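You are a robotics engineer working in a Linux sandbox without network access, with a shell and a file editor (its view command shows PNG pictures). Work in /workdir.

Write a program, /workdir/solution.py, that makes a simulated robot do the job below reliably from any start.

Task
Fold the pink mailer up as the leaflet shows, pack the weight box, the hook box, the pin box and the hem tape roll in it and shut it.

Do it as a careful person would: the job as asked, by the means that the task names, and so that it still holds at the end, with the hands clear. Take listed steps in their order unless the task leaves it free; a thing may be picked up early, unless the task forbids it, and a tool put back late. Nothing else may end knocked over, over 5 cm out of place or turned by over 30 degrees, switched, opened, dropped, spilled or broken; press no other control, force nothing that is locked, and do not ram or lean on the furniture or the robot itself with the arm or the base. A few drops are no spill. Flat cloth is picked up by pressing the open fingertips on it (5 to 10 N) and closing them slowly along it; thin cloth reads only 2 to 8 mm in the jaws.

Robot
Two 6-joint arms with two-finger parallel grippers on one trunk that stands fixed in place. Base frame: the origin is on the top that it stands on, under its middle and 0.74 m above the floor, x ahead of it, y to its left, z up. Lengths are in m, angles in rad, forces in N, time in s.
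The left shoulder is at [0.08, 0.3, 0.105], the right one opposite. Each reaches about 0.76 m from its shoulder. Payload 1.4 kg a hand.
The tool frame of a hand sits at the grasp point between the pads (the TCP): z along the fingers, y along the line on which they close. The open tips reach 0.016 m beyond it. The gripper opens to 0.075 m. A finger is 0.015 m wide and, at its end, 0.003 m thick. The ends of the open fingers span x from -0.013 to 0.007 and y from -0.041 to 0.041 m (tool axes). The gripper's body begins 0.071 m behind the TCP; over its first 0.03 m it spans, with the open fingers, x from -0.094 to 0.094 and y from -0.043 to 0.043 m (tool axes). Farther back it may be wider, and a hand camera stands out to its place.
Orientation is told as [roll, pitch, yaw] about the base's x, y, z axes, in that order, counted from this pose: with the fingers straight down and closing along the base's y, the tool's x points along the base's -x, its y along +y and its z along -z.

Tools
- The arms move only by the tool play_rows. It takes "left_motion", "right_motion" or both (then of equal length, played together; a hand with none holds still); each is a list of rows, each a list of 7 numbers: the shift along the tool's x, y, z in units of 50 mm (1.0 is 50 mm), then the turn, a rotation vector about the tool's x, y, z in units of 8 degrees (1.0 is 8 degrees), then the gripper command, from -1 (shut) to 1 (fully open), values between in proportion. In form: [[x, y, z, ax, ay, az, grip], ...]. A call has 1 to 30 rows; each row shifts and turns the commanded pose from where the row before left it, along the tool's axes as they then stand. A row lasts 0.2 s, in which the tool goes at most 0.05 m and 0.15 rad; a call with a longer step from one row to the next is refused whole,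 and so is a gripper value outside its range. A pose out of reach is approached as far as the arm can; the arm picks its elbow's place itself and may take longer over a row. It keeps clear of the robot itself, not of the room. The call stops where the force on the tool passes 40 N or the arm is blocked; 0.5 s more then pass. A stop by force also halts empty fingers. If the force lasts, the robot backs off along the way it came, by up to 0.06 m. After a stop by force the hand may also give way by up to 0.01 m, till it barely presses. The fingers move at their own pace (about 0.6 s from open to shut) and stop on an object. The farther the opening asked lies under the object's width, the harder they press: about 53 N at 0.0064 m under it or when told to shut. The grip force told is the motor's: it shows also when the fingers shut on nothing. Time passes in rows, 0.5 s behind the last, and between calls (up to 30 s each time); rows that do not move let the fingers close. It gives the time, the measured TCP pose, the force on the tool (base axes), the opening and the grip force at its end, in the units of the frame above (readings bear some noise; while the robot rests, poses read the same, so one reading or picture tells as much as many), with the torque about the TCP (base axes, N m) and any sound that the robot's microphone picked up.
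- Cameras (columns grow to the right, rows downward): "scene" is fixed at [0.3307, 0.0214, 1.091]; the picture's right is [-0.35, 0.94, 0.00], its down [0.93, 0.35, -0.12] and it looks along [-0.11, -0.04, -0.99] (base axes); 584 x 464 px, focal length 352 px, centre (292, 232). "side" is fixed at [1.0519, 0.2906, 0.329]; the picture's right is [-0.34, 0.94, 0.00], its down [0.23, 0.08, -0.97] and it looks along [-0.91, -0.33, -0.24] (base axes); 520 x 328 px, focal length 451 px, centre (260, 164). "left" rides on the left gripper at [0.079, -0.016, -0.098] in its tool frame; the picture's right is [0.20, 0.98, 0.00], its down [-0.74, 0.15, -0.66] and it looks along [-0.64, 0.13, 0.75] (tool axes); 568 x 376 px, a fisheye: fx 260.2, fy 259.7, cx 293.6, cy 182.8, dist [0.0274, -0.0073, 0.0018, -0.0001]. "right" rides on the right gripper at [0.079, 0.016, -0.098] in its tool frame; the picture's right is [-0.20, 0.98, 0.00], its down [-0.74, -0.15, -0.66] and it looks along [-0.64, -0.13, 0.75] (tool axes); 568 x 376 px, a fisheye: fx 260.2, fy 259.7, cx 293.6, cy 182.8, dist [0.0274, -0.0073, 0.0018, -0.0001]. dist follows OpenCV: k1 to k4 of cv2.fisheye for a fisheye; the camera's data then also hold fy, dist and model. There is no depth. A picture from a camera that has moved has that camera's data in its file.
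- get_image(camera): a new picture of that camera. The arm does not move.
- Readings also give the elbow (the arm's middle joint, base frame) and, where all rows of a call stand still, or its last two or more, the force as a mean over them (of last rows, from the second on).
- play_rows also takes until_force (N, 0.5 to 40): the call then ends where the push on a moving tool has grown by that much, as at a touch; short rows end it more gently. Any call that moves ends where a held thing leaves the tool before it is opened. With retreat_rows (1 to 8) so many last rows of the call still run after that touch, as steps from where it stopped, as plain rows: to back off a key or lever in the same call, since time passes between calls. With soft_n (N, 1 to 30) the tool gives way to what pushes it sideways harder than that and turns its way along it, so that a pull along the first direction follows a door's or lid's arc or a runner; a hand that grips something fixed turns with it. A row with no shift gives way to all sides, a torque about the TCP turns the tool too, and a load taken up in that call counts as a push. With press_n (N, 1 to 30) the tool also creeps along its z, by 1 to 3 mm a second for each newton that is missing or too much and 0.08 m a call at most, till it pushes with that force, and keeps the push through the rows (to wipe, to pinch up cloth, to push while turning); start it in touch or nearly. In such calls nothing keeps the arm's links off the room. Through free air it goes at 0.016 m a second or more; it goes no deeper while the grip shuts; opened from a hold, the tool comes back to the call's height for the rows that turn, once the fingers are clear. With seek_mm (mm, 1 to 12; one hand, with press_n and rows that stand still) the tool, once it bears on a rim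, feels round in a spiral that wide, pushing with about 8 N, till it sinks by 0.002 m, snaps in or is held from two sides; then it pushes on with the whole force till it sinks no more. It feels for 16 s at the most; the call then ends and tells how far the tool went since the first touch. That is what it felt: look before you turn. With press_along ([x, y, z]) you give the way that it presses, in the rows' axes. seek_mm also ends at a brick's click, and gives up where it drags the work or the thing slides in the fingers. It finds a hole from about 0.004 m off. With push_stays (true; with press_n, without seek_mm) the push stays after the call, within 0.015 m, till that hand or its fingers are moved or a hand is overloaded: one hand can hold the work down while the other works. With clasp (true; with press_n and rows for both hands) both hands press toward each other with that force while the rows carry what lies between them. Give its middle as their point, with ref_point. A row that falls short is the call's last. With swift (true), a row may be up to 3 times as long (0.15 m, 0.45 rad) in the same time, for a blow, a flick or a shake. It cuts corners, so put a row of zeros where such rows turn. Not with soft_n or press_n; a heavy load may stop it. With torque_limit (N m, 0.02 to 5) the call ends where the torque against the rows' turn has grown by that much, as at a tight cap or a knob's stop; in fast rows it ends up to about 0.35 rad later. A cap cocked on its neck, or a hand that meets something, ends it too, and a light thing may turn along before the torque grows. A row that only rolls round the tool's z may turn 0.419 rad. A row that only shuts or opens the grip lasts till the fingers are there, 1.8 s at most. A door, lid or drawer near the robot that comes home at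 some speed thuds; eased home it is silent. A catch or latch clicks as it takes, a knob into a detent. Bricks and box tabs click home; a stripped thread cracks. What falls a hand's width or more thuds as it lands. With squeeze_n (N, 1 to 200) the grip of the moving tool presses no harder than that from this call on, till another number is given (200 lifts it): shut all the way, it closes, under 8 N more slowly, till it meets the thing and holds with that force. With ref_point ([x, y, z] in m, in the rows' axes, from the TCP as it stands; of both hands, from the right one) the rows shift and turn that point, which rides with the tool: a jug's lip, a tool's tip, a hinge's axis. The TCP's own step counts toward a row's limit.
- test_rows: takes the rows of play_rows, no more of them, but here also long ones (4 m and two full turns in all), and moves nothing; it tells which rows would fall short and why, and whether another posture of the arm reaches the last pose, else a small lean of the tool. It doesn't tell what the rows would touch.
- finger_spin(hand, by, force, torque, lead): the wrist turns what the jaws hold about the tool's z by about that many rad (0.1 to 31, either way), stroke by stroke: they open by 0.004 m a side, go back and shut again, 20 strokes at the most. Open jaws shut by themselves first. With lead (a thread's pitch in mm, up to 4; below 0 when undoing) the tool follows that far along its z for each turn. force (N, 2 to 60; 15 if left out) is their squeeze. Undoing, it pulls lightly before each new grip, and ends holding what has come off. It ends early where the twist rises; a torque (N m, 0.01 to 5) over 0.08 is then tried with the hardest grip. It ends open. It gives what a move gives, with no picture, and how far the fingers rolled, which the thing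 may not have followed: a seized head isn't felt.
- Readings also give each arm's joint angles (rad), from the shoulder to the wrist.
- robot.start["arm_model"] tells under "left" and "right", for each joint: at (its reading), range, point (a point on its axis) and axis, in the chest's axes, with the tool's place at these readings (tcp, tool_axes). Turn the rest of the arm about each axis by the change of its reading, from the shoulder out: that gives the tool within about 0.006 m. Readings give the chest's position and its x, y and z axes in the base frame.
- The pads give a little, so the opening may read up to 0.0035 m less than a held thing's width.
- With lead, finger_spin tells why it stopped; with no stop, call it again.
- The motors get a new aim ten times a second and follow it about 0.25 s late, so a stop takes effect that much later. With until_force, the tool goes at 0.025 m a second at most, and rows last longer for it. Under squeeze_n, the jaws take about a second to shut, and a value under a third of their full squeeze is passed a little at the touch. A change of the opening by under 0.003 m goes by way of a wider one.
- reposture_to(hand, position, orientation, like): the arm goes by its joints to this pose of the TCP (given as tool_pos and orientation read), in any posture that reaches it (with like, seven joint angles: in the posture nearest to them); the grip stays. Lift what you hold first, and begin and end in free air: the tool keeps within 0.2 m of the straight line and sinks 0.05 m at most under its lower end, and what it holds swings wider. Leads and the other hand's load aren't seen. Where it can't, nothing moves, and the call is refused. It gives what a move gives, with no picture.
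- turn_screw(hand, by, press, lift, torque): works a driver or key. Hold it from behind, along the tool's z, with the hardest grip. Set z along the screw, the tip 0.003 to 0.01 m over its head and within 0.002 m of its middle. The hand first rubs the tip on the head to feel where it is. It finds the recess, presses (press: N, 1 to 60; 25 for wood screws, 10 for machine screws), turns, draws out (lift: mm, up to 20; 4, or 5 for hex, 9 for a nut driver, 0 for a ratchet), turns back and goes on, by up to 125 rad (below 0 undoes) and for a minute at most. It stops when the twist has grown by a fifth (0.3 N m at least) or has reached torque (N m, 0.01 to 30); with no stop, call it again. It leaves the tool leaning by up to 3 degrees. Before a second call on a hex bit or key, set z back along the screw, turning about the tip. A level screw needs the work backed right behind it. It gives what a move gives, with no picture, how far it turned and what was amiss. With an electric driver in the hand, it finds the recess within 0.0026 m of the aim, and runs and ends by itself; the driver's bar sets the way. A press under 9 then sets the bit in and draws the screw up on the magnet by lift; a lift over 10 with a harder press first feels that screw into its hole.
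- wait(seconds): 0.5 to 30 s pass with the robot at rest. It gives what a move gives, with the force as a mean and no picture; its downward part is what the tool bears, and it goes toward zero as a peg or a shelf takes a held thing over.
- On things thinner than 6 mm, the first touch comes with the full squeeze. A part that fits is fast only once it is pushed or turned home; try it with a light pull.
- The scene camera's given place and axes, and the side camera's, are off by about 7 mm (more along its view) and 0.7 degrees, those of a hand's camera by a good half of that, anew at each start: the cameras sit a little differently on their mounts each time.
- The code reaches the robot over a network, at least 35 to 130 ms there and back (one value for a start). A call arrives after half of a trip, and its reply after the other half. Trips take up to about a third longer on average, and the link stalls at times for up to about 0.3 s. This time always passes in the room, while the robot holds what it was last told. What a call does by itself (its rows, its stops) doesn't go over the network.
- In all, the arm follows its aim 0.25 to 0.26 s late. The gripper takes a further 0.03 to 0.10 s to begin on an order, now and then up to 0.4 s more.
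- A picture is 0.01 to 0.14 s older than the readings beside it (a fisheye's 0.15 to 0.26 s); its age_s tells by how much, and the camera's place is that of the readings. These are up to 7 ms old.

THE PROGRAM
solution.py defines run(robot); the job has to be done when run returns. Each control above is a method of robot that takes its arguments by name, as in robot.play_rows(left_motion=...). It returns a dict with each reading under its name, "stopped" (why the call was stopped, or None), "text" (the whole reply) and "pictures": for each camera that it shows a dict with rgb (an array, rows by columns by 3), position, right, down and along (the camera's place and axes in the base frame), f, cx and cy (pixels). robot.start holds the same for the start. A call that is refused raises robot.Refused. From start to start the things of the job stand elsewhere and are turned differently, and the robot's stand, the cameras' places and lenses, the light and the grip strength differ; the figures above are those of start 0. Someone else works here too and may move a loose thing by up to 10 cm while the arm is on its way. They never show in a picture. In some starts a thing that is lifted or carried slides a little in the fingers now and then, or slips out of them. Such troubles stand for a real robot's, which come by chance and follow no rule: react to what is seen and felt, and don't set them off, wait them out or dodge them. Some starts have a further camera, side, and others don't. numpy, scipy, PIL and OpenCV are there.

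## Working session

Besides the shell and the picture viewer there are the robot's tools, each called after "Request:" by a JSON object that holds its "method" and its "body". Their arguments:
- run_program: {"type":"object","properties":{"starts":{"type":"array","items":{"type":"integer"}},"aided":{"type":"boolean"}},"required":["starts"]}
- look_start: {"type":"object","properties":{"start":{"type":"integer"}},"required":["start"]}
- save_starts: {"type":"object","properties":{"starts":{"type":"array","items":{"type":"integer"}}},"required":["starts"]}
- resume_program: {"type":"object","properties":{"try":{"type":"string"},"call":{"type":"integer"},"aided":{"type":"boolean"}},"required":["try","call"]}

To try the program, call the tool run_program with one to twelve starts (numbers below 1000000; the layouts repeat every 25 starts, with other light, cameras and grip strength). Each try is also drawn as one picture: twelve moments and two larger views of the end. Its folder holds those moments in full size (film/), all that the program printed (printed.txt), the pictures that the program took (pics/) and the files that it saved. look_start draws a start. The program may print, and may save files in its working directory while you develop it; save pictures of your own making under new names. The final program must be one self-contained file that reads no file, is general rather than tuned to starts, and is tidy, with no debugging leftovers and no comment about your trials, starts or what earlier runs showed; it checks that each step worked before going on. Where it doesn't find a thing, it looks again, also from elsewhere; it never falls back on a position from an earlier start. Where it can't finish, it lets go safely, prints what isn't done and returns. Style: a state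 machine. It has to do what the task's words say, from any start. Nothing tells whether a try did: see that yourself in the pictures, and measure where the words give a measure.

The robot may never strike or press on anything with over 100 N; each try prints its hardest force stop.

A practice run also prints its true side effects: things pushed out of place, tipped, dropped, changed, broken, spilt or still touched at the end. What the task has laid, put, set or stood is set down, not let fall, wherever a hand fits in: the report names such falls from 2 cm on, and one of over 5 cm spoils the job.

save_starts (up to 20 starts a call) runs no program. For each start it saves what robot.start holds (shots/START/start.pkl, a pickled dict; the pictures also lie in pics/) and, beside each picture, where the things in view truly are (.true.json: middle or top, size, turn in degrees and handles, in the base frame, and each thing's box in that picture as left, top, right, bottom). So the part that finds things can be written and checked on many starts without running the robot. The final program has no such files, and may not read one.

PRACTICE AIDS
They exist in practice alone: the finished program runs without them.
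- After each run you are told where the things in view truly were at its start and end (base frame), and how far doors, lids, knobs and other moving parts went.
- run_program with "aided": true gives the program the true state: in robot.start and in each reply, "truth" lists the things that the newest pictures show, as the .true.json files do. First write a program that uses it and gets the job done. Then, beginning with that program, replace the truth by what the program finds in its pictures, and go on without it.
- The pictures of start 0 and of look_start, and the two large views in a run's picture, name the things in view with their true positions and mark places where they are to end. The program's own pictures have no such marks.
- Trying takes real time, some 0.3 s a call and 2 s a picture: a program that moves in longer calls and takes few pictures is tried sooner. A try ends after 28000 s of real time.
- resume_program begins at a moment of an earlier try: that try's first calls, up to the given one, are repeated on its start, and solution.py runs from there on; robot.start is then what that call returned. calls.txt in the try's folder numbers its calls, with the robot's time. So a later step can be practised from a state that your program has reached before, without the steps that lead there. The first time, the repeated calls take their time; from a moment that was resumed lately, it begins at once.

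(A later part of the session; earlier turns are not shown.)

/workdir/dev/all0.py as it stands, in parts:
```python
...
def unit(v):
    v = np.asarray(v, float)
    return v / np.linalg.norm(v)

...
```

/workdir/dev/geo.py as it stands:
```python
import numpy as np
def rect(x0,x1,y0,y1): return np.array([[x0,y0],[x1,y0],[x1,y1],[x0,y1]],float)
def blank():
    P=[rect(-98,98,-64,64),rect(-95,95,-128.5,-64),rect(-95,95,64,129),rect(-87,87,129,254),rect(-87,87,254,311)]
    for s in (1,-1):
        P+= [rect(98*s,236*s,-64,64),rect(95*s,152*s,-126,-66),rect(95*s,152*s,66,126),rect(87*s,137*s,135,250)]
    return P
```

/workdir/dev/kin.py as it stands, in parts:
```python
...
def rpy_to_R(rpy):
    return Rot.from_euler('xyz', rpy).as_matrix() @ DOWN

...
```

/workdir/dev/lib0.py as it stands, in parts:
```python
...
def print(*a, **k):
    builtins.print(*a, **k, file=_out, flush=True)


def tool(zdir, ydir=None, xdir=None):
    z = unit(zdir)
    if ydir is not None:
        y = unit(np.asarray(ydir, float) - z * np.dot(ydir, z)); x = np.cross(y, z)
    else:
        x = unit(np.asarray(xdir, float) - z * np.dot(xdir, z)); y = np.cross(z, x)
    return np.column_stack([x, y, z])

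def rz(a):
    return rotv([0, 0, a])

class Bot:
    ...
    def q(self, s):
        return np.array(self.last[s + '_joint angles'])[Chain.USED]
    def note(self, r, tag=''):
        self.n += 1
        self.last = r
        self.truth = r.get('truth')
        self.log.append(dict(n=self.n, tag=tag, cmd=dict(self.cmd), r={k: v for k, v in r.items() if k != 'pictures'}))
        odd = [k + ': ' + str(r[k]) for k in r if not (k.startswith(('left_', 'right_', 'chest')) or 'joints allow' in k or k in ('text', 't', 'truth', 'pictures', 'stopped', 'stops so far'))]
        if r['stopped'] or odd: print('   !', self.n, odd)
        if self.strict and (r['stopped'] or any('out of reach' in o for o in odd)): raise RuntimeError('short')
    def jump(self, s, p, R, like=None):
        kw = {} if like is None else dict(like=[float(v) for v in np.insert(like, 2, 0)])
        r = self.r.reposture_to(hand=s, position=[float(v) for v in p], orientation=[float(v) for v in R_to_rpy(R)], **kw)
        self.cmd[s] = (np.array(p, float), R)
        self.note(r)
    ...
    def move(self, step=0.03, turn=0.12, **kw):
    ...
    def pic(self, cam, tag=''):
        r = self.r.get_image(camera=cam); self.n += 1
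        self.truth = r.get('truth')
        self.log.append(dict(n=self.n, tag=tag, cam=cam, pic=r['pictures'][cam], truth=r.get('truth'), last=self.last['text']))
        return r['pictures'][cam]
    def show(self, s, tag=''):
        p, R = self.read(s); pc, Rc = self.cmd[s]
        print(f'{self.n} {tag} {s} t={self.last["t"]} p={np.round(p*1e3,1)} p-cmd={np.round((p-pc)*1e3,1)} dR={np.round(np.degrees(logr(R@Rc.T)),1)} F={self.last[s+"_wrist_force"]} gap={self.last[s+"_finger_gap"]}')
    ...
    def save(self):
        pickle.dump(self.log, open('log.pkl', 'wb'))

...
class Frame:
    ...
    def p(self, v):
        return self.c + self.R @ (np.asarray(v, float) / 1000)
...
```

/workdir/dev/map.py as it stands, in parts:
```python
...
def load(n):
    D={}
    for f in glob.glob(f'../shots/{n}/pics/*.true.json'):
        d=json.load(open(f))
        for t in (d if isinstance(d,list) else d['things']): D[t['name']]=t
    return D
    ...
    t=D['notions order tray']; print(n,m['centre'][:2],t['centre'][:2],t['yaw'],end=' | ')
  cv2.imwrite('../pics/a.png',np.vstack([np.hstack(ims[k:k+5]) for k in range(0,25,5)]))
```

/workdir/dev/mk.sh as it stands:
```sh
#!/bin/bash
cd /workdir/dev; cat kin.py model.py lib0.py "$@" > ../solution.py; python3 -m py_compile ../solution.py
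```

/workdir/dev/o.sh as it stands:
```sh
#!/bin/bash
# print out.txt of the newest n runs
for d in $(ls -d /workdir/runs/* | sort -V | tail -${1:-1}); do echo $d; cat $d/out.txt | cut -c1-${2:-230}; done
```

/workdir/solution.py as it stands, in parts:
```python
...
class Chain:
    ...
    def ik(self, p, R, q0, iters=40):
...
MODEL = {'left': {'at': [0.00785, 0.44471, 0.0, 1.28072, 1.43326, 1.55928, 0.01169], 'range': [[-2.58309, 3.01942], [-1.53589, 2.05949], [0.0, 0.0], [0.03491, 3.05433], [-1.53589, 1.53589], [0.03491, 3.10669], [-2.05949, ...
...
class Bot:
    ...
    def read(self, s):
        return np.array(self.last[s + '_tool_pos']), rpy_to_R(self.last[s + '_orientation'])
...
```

View /workdir/pics/a.png

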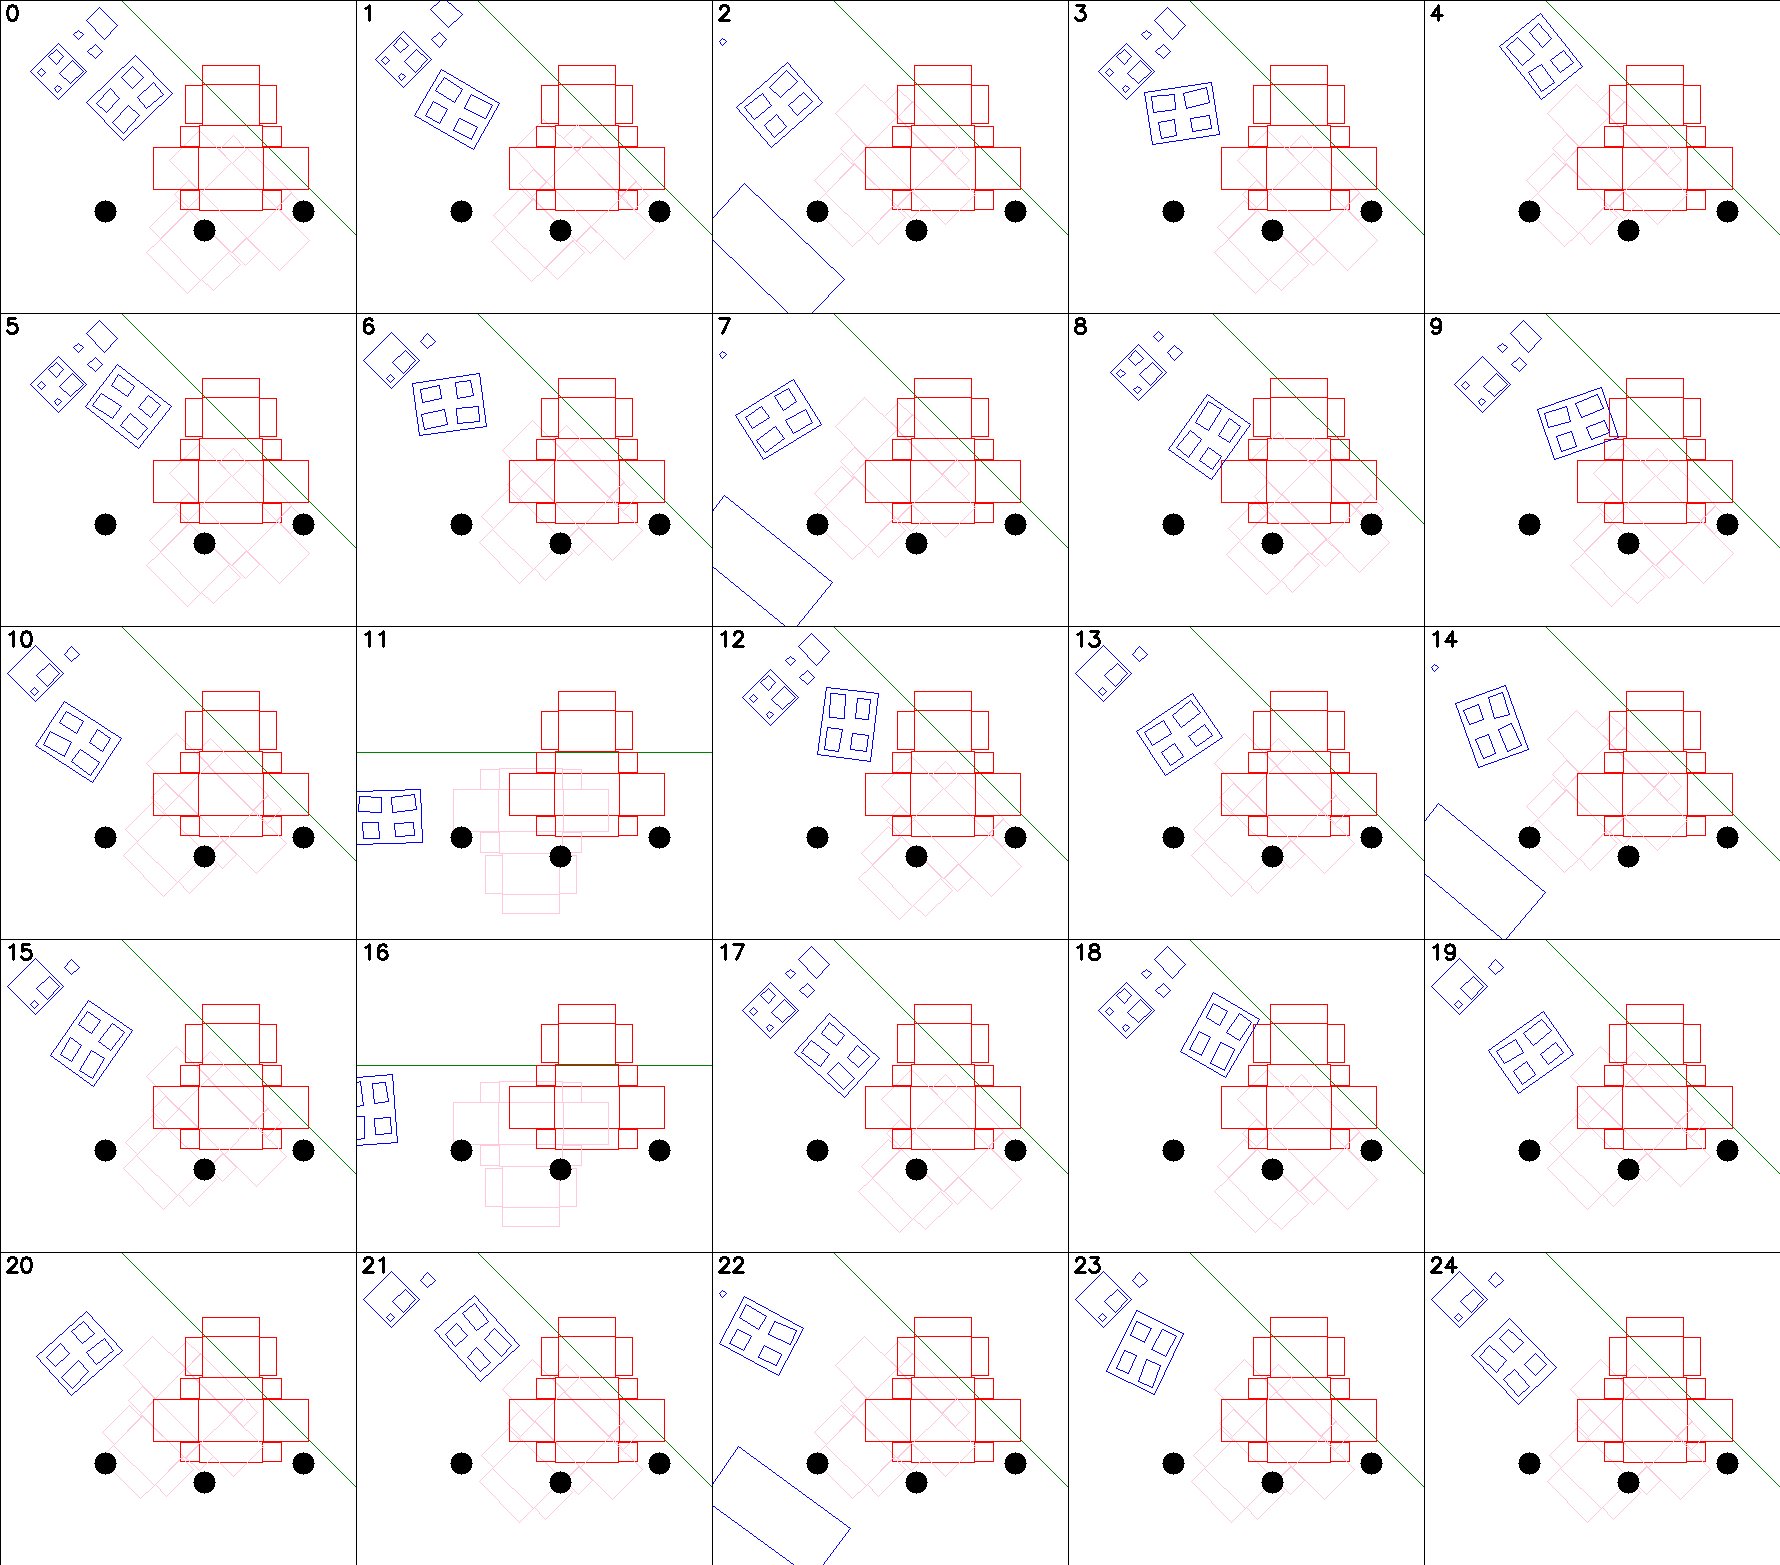

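```bash
cd /workdir/dev
python3 - <<'E'
import pickle,numpy as np
for n in range(25):
    s=pickle.load(open(f'../shots/{n}/start.pkl','rb')); p=s['pictures']['side']; q=s['pictures']['scene']
    print(n,np.round(p['position'],2),np.round(p['along'],2),round(p['f']),p['rgb'].shape[:2],'|',np.round(q['position'],2),round(q['f']),q['rgb'].shape[:2],s['pictures']['left']['rgb'].shape[:2],round(s['pictures']['left']['f']))
print({k:(v if k!='rgb' else 0) for k,v in s['pictures']['left'].items()})
E
```

```text
0 [1.05 0.29 0.33] [-0.91 -0.33 -0.24] 451 (328, 520) | [0.33 0.02 1.09] 352 (464, 584) (376, 568) 260
1 [1.39 0.5  0.36] [-0.91 -0.36 -0.18] 451 (328, 520) | [ 0.08 -0.18  1.06] 495 (464, 584) (376, 568) 260
2 [1.47 0.56 0.42] [-0.93 -0.29 -0.21] 451 (328, 520) | [0.49 0.07 1.09] 543 (464, 584) (376, 568) 260
3 [1.15 0.12 0.34] [-0.97 -0.09 -0.2 ] 451 (328, 520) | [0.54 0.05 1.09] 486 (464, 584) (376, 568) 260
4 [1.09 0.55 0.3 ] [-0.86 -0.47 -0.21] 451 (328, 520) | [0.48 0.02 1.41] 548 (464, 584) (376, 568) 260
5 [1.01 0.17 0.49] [-0.88 -0.16 -0.44] 410 (328, 520) | [0.26 0.05 1.07] 385 (464, 584) (376, 568) 260
6 [1.47 0.38 0.37] [-0.95 -0.25 -0.18] 451 (328, 520) | [ 0.27 -0.03  1.09] 443 (464, 584) (376, 568) 260
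7 [1.37 0.6  0.67] [-0.85 -0.32 -0.41] 451 (328, 520) | [0.63 0.06 1.04] 536 (464, 584) (376, 568) 260
8 [1.37 0.31 0.5 ] [-0.92 -0.27 -0.29] 451 (328, 520) | [ 0.54 -0.    1.05] 456 (464, 584) (376, 568) 260
9 [1.01 0.24 0.36] [-0.91 -0.3  -0.27] 451 (328, 520) | [0.34 0.   1.06] 376 (464, 584) (376, 568) 260
10 [1.06 0.29 0.42] [-0.92 -0.21 -0.33] 421 (328, 520) | [ 0.2  -0.18  1.02] 444 (464, 584) (376, 568) 260
11 [0.59 0.99 0.39] [-0.55 -0.77 -0.32] 451 (328, 520) | [0.58 0.27 1.43] 637 (464, 584) (376, 568) 260
12 [1.06 0.29 0.43] [-0.88 -0.33 -0.35] 451 (328, 520) | [0.36 0.05 1.1 ] 418 (464, 584) (376, 568) 260
13 [0.99 0.4  0.42] [-0.88 -0.33 -0.35] 451 (328, 520) | [ 0.13 -0.19  1.01] 497 (464, 584) (376, 568) 260
14 [1.1  0.47 0.51] [-0.88 -0.26 -0.41] 451 (328, 520) | [0.58 0.11 1.06] 502 (464, 584) (376, 568) 260
15 [1.04 0.35 0.46] [-0.88 -0.27 -0.39] 451 (328, 520) | [ 0.02 -0.17  1.01] 497 (464, 584) (376, 568) 260
16 [0.5  1.06 0.47] [-0.42 -0.79 -0.44] 451 (328, 520) | [0.47 0.17 1.49] 637 (464, 584) (376, 568) 260
17 [1.4 0.1 0.4] [-0.98 -0.07 -0.21] 451 (328, 520) | [0.29 0.05 1.07] 445 (464, 584) (376, 568) 260
18 [1.02 0.29 0.49] [-0.84 -0.33 -0.42] 434 (328, 520) | [0.35 0.   1.11] 347 (464, 584) (376, 568) 260
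19 [1.04 0.33 0.31] [-0.92 -0.32 -0.21] 451 (328, 520) | [0.28 0.02 1.05] 395 (464, 584) (376, 568) 260
20 [1.7  0.8  0.62] [-0.87 -0.4  -0.29] 451 (328, 520) | [ 0.11 -0.14  1.01] 484 (464, 584) (376, 568) 260
21 [1.05 0.36 0.46] [-0.87 -0.3  -0.39] 442 (328, 520) | [0.41 0.19 1.07] 425 (464, 584) (376, 568) 260
22 [1.05 0.64 0.52] [-0.8  -0.4  -0.45] 434 (328, 520) | [0.46 0.09 1.09] 489 (464, 584) (376, 568) 260
23 [1.08 0.24 0.46] [-0.91 -0.17 -0.38] 437 (328, 520) | [ 0.3  -0.11  1.04] 428 (464, 584) (376, 568) 260
24 [1.28 0.67 0.39] [-0.85 -0.47 -0.21] 451 (328, 520) | [ 0.18 -0.15  1.01] 447 (464, 584) (376, 568) 260
{'position': array([0.319 , 0.2786, 0.2122]), 'right': array([-0.2071,  0.9783, -0.0052]), 'down': array([0.7476, 0.1617, 0.6442]), 'along': array([ 0.6311,  0.1295, -0.7648]), 'f': 260.2, 'cx': 293.6, 'cy': 182.8, 'fy': 259.7, 'dist': array([ 0.0274, -0.0073,  0.0018, -0.0001]), 'model': 'fisheye', 'age_s': 0.259, 'rgb': 0}
```

```bash
cd /workdir/dev; cat > e9.py <<'E'
def run(robot):
    b=Bot(robot); b.truth=robot.start['truth']; b.strict=False
    try:
        c=robot.start['pictures']['scene']; al=np.array(c['along']); mid=np.array(c['position'])+al*.52
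        d=unit(mid-[.06,-.3,0]); z=unit(d-al*(d@al)); p=mid+z*.11-z*.0
        R0=tool(z,xdir=al)
        print(mid,p,z)
        for a,g in ((0,1),(0,-1),(90,-1),(-90,1)):
            R=R0@rz(np.radians(a)); pp=p+R@[.044,0,0]
            if a==0 and g==1: b.jump('right',pp,R)
            else: b.move(right=[(pp,R,g),(pp,R,g),(pp,R,g)],turn=.14)
            b.note(robot.wait(seconds=.5)); b.show('right'); print(b.q('right')); b.pic('scene')
    finally:
        b.save()
E
./mk.sh e9.py
```

```text
(no output)
```

Request:
{"method": "run_program", "body": {"starts": [2], "aided": true}}

```text
start 2: the program crashed; ended at 0 s after 1 calls; force stops 0; side effects: none; picture: runs/018_start2/film.png
truly, at the start (base frame, m): pink mailer middle [0.233, 0.035, 0.002], turned 45.0 degrees; weight box middle [0.445, 0.403, 0.014], turned 135.0 degrees; pink mailer inside top [0.231, 0.038, 0.003], turned 45.0 degrees; hook box middle [0.378, 0.48, 0.015], turned 128.0 degrees; pin box middle [0.386, 0.352, 0.014], turned 133.0 degrees; hem tape roll middle [0.318, 0.428, 0.015], turned 131.0 degrees; pink mailer left front ear middle [0.213, -0.119, 0.002], turned to -0.0 degrees (shut 90.0, open 0.0); pink mailer front wall middle [0.301, -0.033, 0.002], turned to 0.0 degrees (shut 90.0, open 0.0); notions order tray middle [0.382, 0.416, 0.005], turned 131.0 degrees; leaflet middle [-0.072, 0.437, 0.133], turned 46.0 degrees; pink mailer left outer wall middle [0.141, -0.057, 0.002], turned to 0.0 degrees (shut 90.0, open 0.0); pink mailer right front ear middle [0.388, 0.055, 0.002], turned to -0.0 degrees (shut 90.0, open 0.0); pink mailer left wall top middle [0.115, -0.083, 0.002], turned to 0.0 degrees (shut 90.0, open 0.0); pink mailer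 left inner wall middle [0.09, -0.108, 0.002], turned to 0.0 degrees (shut 90.0, open 0.0); pink mailer right lid wing middle [0.176, 0.25, 0.002], turned to 0.0 degrees (shut 90.0, open 0.0); thread guide post middle [0.573, 0.587, 0.027], turned 45.0 degrees
truly, at the end (base frame, m): pink mailer middle [0.233, 0.035, 0.002], turned 45.0 degrees; weight box middle [0.445, 0.403, 0.014], turned 135.0 degrees; pink mailer inside top [0.231, 0.038, 0.003], turned 45.0 degrees; hook box middle [0.378, 0.48, 0.015], turned 128.0 degrees; pin box middle [0.386, 0.352, 0.014], turned 133.0 degrees; hem tape roll middle [0.318, 0.428, 0.015], turned 131.0 degrees; pink mailer left front ear middle [0.213, -0.119, 0.002], turned to -0.0 degrees (shut 90.0, open 0.0); pink mailer front wall middle [0.301, -0.033, 0.002], turned to 0.0 degrees (shut 90.0, open 0.0); notions order tray middle [0.382, 0.416, 0.005], turned 131.0 degrees; leaflet middle [-0.072, 0.437, 0.133], turned 46.0 degrees; pink mailer left outer wall middle [0.141, -0.057, 0.002], turned to 0.0 degrees (shut 90.0, open 0.0); pink mailer right front ear middle [0.388, 0.055, 0.002], turned to -0.0 degrees (shut 90.0, open 0.0); pink mailer left wall top middle [0.115, -0.083, 0.002], turned to 0.0 degrees (shut 90.0, open 0.0); pink mailer left inner wall middle [0.09, -0.108, 0.002], turned to 0.0 degrees (shut 90.0, open 0.0); pink mailer right lid wing middle [0.176, 0.25, 0.002], turned to 0.0 degrees (shut 90.0, open 0.0); thread guide post middle [0.573, 0.587, 0.027], turned 45.0 degrees
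truly, parts that move: pink mailer left front ear turns from 90 (shut) to 0 (open) degrees: -0 at the start, -0 to -0 on the way, -0 at the end; pink mailer front wall turns from 90 (shut) to 0 (open) degrees: 0 at the start, 0 to 0 on the way, 0 at the end; pink mailer left outer wall turns from 90 (shut) to 0 (open) degrees: 0 at the start, 0 to 0 on the way, 0 at the end; pink mailer right front ear turns from 90 (shut) to 0 (open) degrees: -0 at the start, -0 to -0 on the way, -0 at the end; pink mailer left wall top turns from 90 (shut) to 0 (open) degrees: 0 at the start, 0 to 0 on the way, 0 at the end; pink mailer left inner wall turns from 90 (shut) to 0 (open) degrees: 0 at the start, 0 to 0 on the way, 0 at the end; pink mailer right lid wing turns from 90 (shut) to 0 (open) degrees: 0 at the start, 0 to 0 on the way, 0 at the end
Traceback (most recent call last):
  File "solution.py", line 183, in run
    if a==0 and g==1: b.jump('right',pp,R)
                      ~~~~~~^^^^^^^^^^^^^^
  File "solution.py", line 101, in jump
    r = self.r.reposture_to(hand=s, position=[float(v) for v in p], orientation=[float(v) for v in R_to_rpy(R)], **kw)
Refused: it found no way there; nothing moved
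```

```bash
cd /workdir/dev; ./o.sh 1; cat > grid.py <<'E'
import pickle,cv2,glob,sys
from kin import *
L=pickle.load(open(sorted(glob.glob('../runs/018*'))[0]+'/log.pkl','rb')); ims=[]
for i,e in enumerate(L):
    if 'pic' not in e: last=e['r']; continue
    c=e['pic']; p=np.array(last['right_tool_pos']); R=rpy_to_R(last['right_orientation'])
    W=np.array([c['right'],c['down'],c['along']]); ax=0 if abs(R[:,0]@c['along'])<.5 else 1
    u,v=np.meshgrid(np.arange(-300,40,.4),np.arange(-130,130,.4))
    T=np.zeros(u.shape+(3,)); T[...,2]=u; T[...,ax]=v
    if ax==1: T[...,0]=-20
    X=(T/1e3@R.T+p-c['position'])@W.T
    im=cv2.remap(c['rgb'][...,::-1].copy(),(X[...,0]/X[...,2]*c['f']+c['cx']).astype('f4'),(X[...,1]/X[...,2]*c['f']+c['cy']).astype('f4'),cv2.INTER_CUBIC)
    im=(255*(im/255.)**.55).astype('u1')
    for z in range(-300,40,20):
        x=int((z+300)/.4); cv2.putText(im,str(z),(x,12),0,.4,(0,0,255),1)
        for y in range(-120,130,20): cv2.circle(im,(x,int((y+130)/.4)),1,(0,255,255),-1); cv2.putText(im,'xy'[ax]+str(y),(0,int((y+130)/.4)),0,.4,(0,0,255),1)
    ims.append(im)
cv2.imwrite('../pics/a.png',np.vstack([np.hstack(ims[:2]),np.hstack(ims[2:])]))
E
python3 grid.py
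```

```text
/workdir/runs/018_start2
[0.363192 0.142956 0.589316] [0.39551847 0.24786029 0.59639339] [0.293877   0.95367535 0.06433995]Traceback (most recent call last):
  File "/workdir/dev/grid.py", line 18, in <module>
    cv2.imwrite('../pics/a.png',np.vstack([np.hstack(ims[:2]),np.hstack(ims[2:])]))
                                           ~~~~~~~~~^^^^^^^^^
    return _nx.concatenate(arrs, 1, dtype=dtype, casting=casting)
           ~~~~~~~~~~~~~~~^^^^^^^^^^^^^^^^^^^^^^^^^^^^^^^^^^^^^^^
ValueError: need at least one array to concatenate
```

View /workdir/pics/a.png

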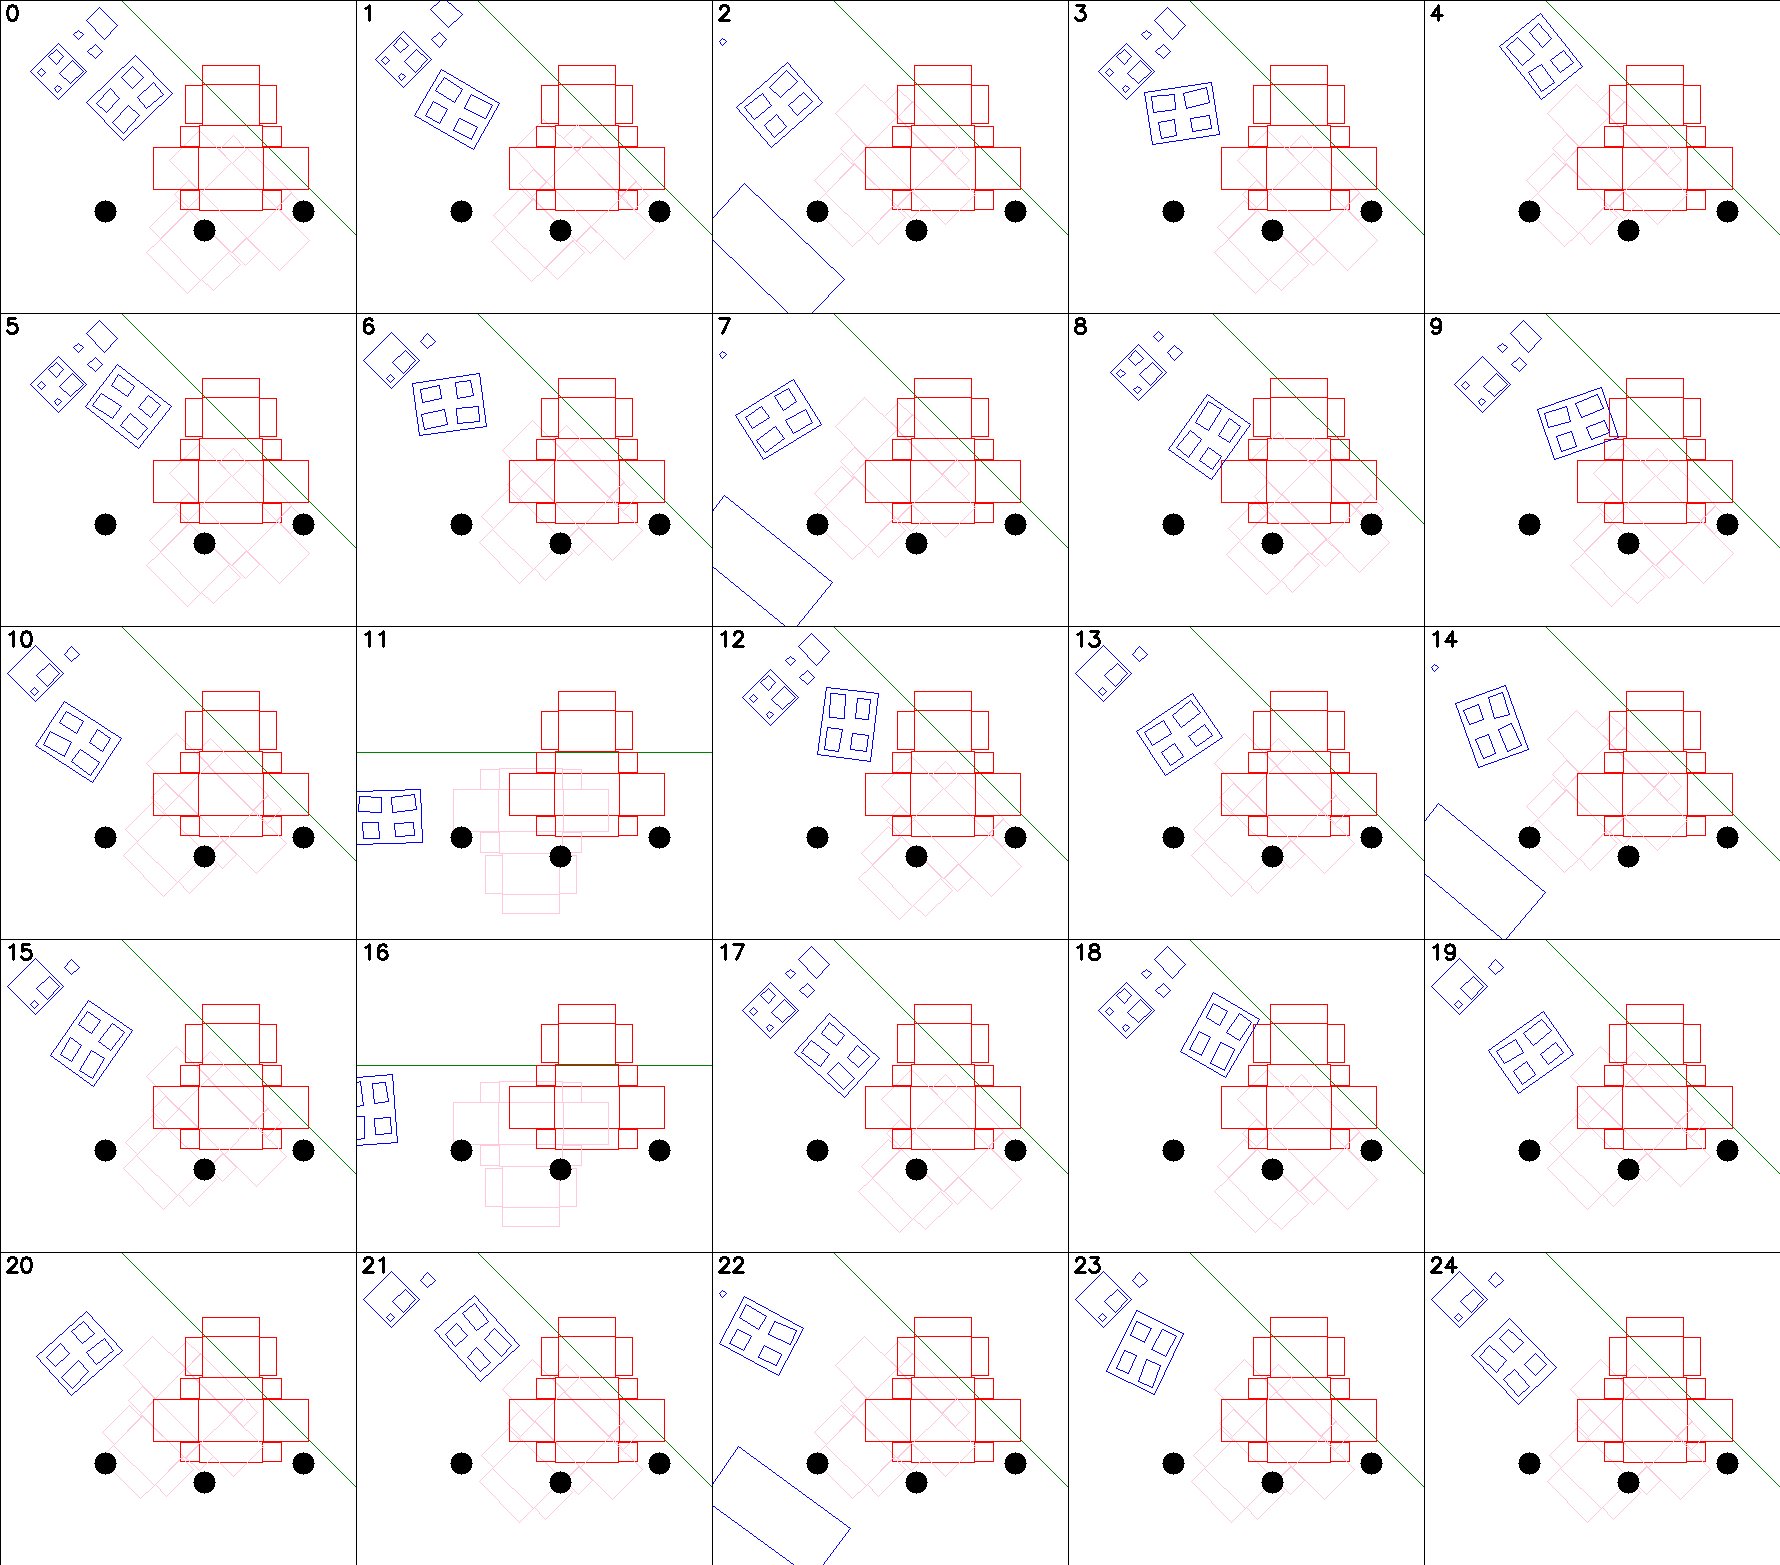

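```bash
cd /workdir/dev; cat > e9.py <<'E'
def poses(c):
    al=np.array(c['along']); z=unit([.6,.8,0]); z=unit(z-al*(z@al)); p=np.array([.42,.14,.55])
    R0=tool(z,xdir=-al)
    for a,g in ((0,1),(0,-1),(90,-1),(90,1)):
        R=R0@rz(np.radians(a)); yield p+R@[.044,0,0],R,g
def run(robot):
    b=Bot(robot); b.truth=robot.start['truth']; b.strict=False
    try:
        for i,(pp,R,g) in enumerate(poses(robot.start['pictures']['scene'])):
            if i==0: b.jump('right',pp,R)
            else: b.move(right=[(pp,R,g),(pp,R,g),(pp,R,g)],turn=.14)
            b.note(robot.wait(seconds=.5)); b.show('right'); print(b.q('right')); b.pic('scene')
    finally:
        b.save()
E
./mk.sh e9.py; cat > t.py <<'E'
exec(open('../solution.py').read())
s=pickle.load(open('../shots/2/start.pkl','rb')); ch=Chain(MODEL['right'],np.array([0,0,.105])); q=np.array([.8,.4,1,0,1.56,0])
for p,R,g in poses(s['pictures']['scene']):
    q,e=ch.ik(p,R,q,100); builtins.print(np.round(q,2),e)
E
python3 t.py; sed -i 's/018\*/019*/' grid.py
```

```text
[ 0.88  0.46  0.55  0.57  1.51 -2.06] 0.16862459822742934
[ 0.89  0.46  0.54  0.58  1.51 -2.06] 0.16884245584360189
[ 0.86  0.44  0.57  0.57  1.49 -1.29] 0.02994024375070612
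[ 0.86  0.44  0.57  0.57  1.49 -1.29] 0.029940243750705982
```

```bash
cd /workdir/dev; sed -i 's/xdir=-al/xdir=al/; s/\[.42,.14,.55\]/[.40,.11,.53]/' e9.py; ./mk.sh e9.py; python3 t.py
```

```text
[0.85 0.43 0.5  0.67 1.49 0.28] 3.639985042854441e-05
[0.85 0.43 0.5  0.67 1.49 0.28] 3.639985042854441e-05
[0.85 0.44 0.5  0.67 1.49 1.85] 2.55223307485268e-05
[0.85 0.44 0.5  0.67 1.49 1.85] 2.55223307485268e-05
```

Request:
{"method": "run_program", "body": {"starts": [2], "aided": true}}

```text
start 2: the program ran to its end; ended at 12 s after 12 calls; force stops 0; side effects: none; picture: runs/019_start2/film.png
truly, at the start (base frame, m): pink mailer middle [0.233, 0.035, 0.002], turned 45.0 degrees; weight box middle [0.445, 0.403, 0.014], turned 135.0 degrees; pink mailer inside top [0.231, 0.038, 0.003], turned 45.0 degrees; hook box middle [0.378, 0.48, 0.015], turned 128.0 degrees; pin box middle [0.386, 0.352, 0.014], turned 133.0 degrees; hem tape roll middle [0.318, 0.428, 0.015], turned 131.0 degrees; pink mailer left front ear middle [0.213, -0.119, 0.002], turned to -0.0 degrees (shut 90.0, open 0.0); pink mailer front wall middle [0.301, -0.033, 0.002], turned to 0.0 degrees (shut 90.0, open 0.0); notions order tray middle [0.382, 0.416, 0.005], turned 131.0 degrees; leaflet middle [-0.072, 0.437, 0.133], turned 46.0 degrees; pink mailer left outer wall middle [0.141, -0.057, 0.002], turned to 0.0 degrees (shut 90.0, open 0.0); pink mailer right front ear middle [0.388, 0.055, 0.002], turned to -0.0 degrees (shut 90.0, open 0.0); pink mailer left wall top middle [0.115, -0.083, 0.002], turned to 0.0 degrees (shut 90.0, open 0.0); pink mailer left inner wall middle [0.09, -0.108, 0.002], turned to 0.0 degrees (shut 90.0, open 0.0);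 pink mailer right lid wing middle [0.176, 0.25, 0.002], turned to 0.0 degrees (shut 90.0, open 0.0); thread guide post middle [0.573, 0.587, 0.027], turned 45.0 degrees
truly, at the end (base frame, m): pink mailer middle [0.233, 0.035, 0.002], turned 45.0 degrees; weight box middle [0.445, 0.403, 0.014], turned 135.0 degrees; pink mailer inside top [0.231, 0.038, 0.003], turned 45.0 degrees; hook box middle [0.378, 0.48, 0.015], turned 128.0 degrees; pin box middle [0.386, 0.352, 0.014], turned 133.0 degrees; hem tape roll middle [0.318, 0.428, 0.015], turned 131.0 degrees; notions order tray middle [0.382, 0.416, 0.005], turned 131.0 degrees; leaflet middle [-0.072, 0.437, 0.133], turned 46.0 degrees; pink mailer right lid wing middle [0.176, 0.25, 0.002], turned to 0.0 degrees (shut 90.0, open 0.0); thread guide post middle [0.573, 0.587, 0.027], turned 45.0 degrees; pink mailer tuck flap middle [0.033, 0.235, 0.002], turned to -0.0 degrees (shut 90.0, open 0.0); pin rack middle [0.626, 0.583, 0.009], turned 45.0 degrees; spool pin middle [0.622, 0.636, 0.051], turned 45.0 degrees
truly, parts that move: pink mailer left front ear turns from 90 (shut) to 0 (open) degrees: -0 at the start, -0 to -0 on the way, -0 at the end; pink mailer front wall turns from 90 (shut) to 0 (open) degrees: 0 at the start, 0 to 0 on the way, 0 at the end; pink mailer left outer wall turns from 90 (shut) to 0 (open) degrees: 0 at the start, 0 to 0 on the way, 0 at the end; pink mailer right front ear turns from 90 (shut) to 0 (open) degrees: -0 at the start, -0 to -0 on the way, -0 at the end; pink mailer left wall top turns from 90 (shut) to 0 (open) degrees: 0 at the start, 0 to 0 on the way, 0 at the end; pink mailer left inner wall turns from 90 (shut) to 0 (open) degrees: 0 at the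 start, 0 to 0 on the way, 0 at the end; pink mailer right lid wing turns from 90 (shut) to 0 (open) degrees: 0 at the start, 0 to 0 on the way, 0 at the end; pink mailer tuck flap turns from 90 (shut) to 0 (open) degrees: -0 at the start, -0 to -0 on the way, -0 at the end
```

```bash
cd /workdir/dev; ./o.sh 1; python3 grid.py
```

```text
/workdir/runs/019_start2
2  right t=2.4 p=[390.2 121.1 485.2] p-cmd=[ 1.   4.9 -2.6] dR=[-0.2 -0.3  0.2] F=[0.8, 1.2, 0.7] gap=0.075
[0.857 0.443 0.503 0.656 1.487 0.276]
5  right t=5.0 p=[390.7 118.4 483.8] p-cmd=[ 1.5  2.2 -4. ] dR=[-0.4  0.   0. ] F=[0.3, 0.1, 0.6] gap=0.0
[0.853 0.438 0.511 0.663 1.487 0.278]
   ik right 3 [0.83 0.56 0.24 0.8  1.46 0.81] 0.001
8  right t=9.5 p=[371.3 140.  533.9] p-cmd=[ 5.1  4.7 -8.4] dR=[-1.   0.5  0.2] F=[0.7, -0.4, 0.0] gap=0.0
[0.848 0.457 0.489 0.679 1.48  1.848]
11  right t=12.1 p=[370.6 139.1 534.8] p-cmd=[ 4.4  3.8 -7.5] dR=[-0.9  0.4  0.1] F=[0.4, -0.3, -1.5] gap=0.075
[0.848 0.456 0.487 0.679 1.48  1.848]
```

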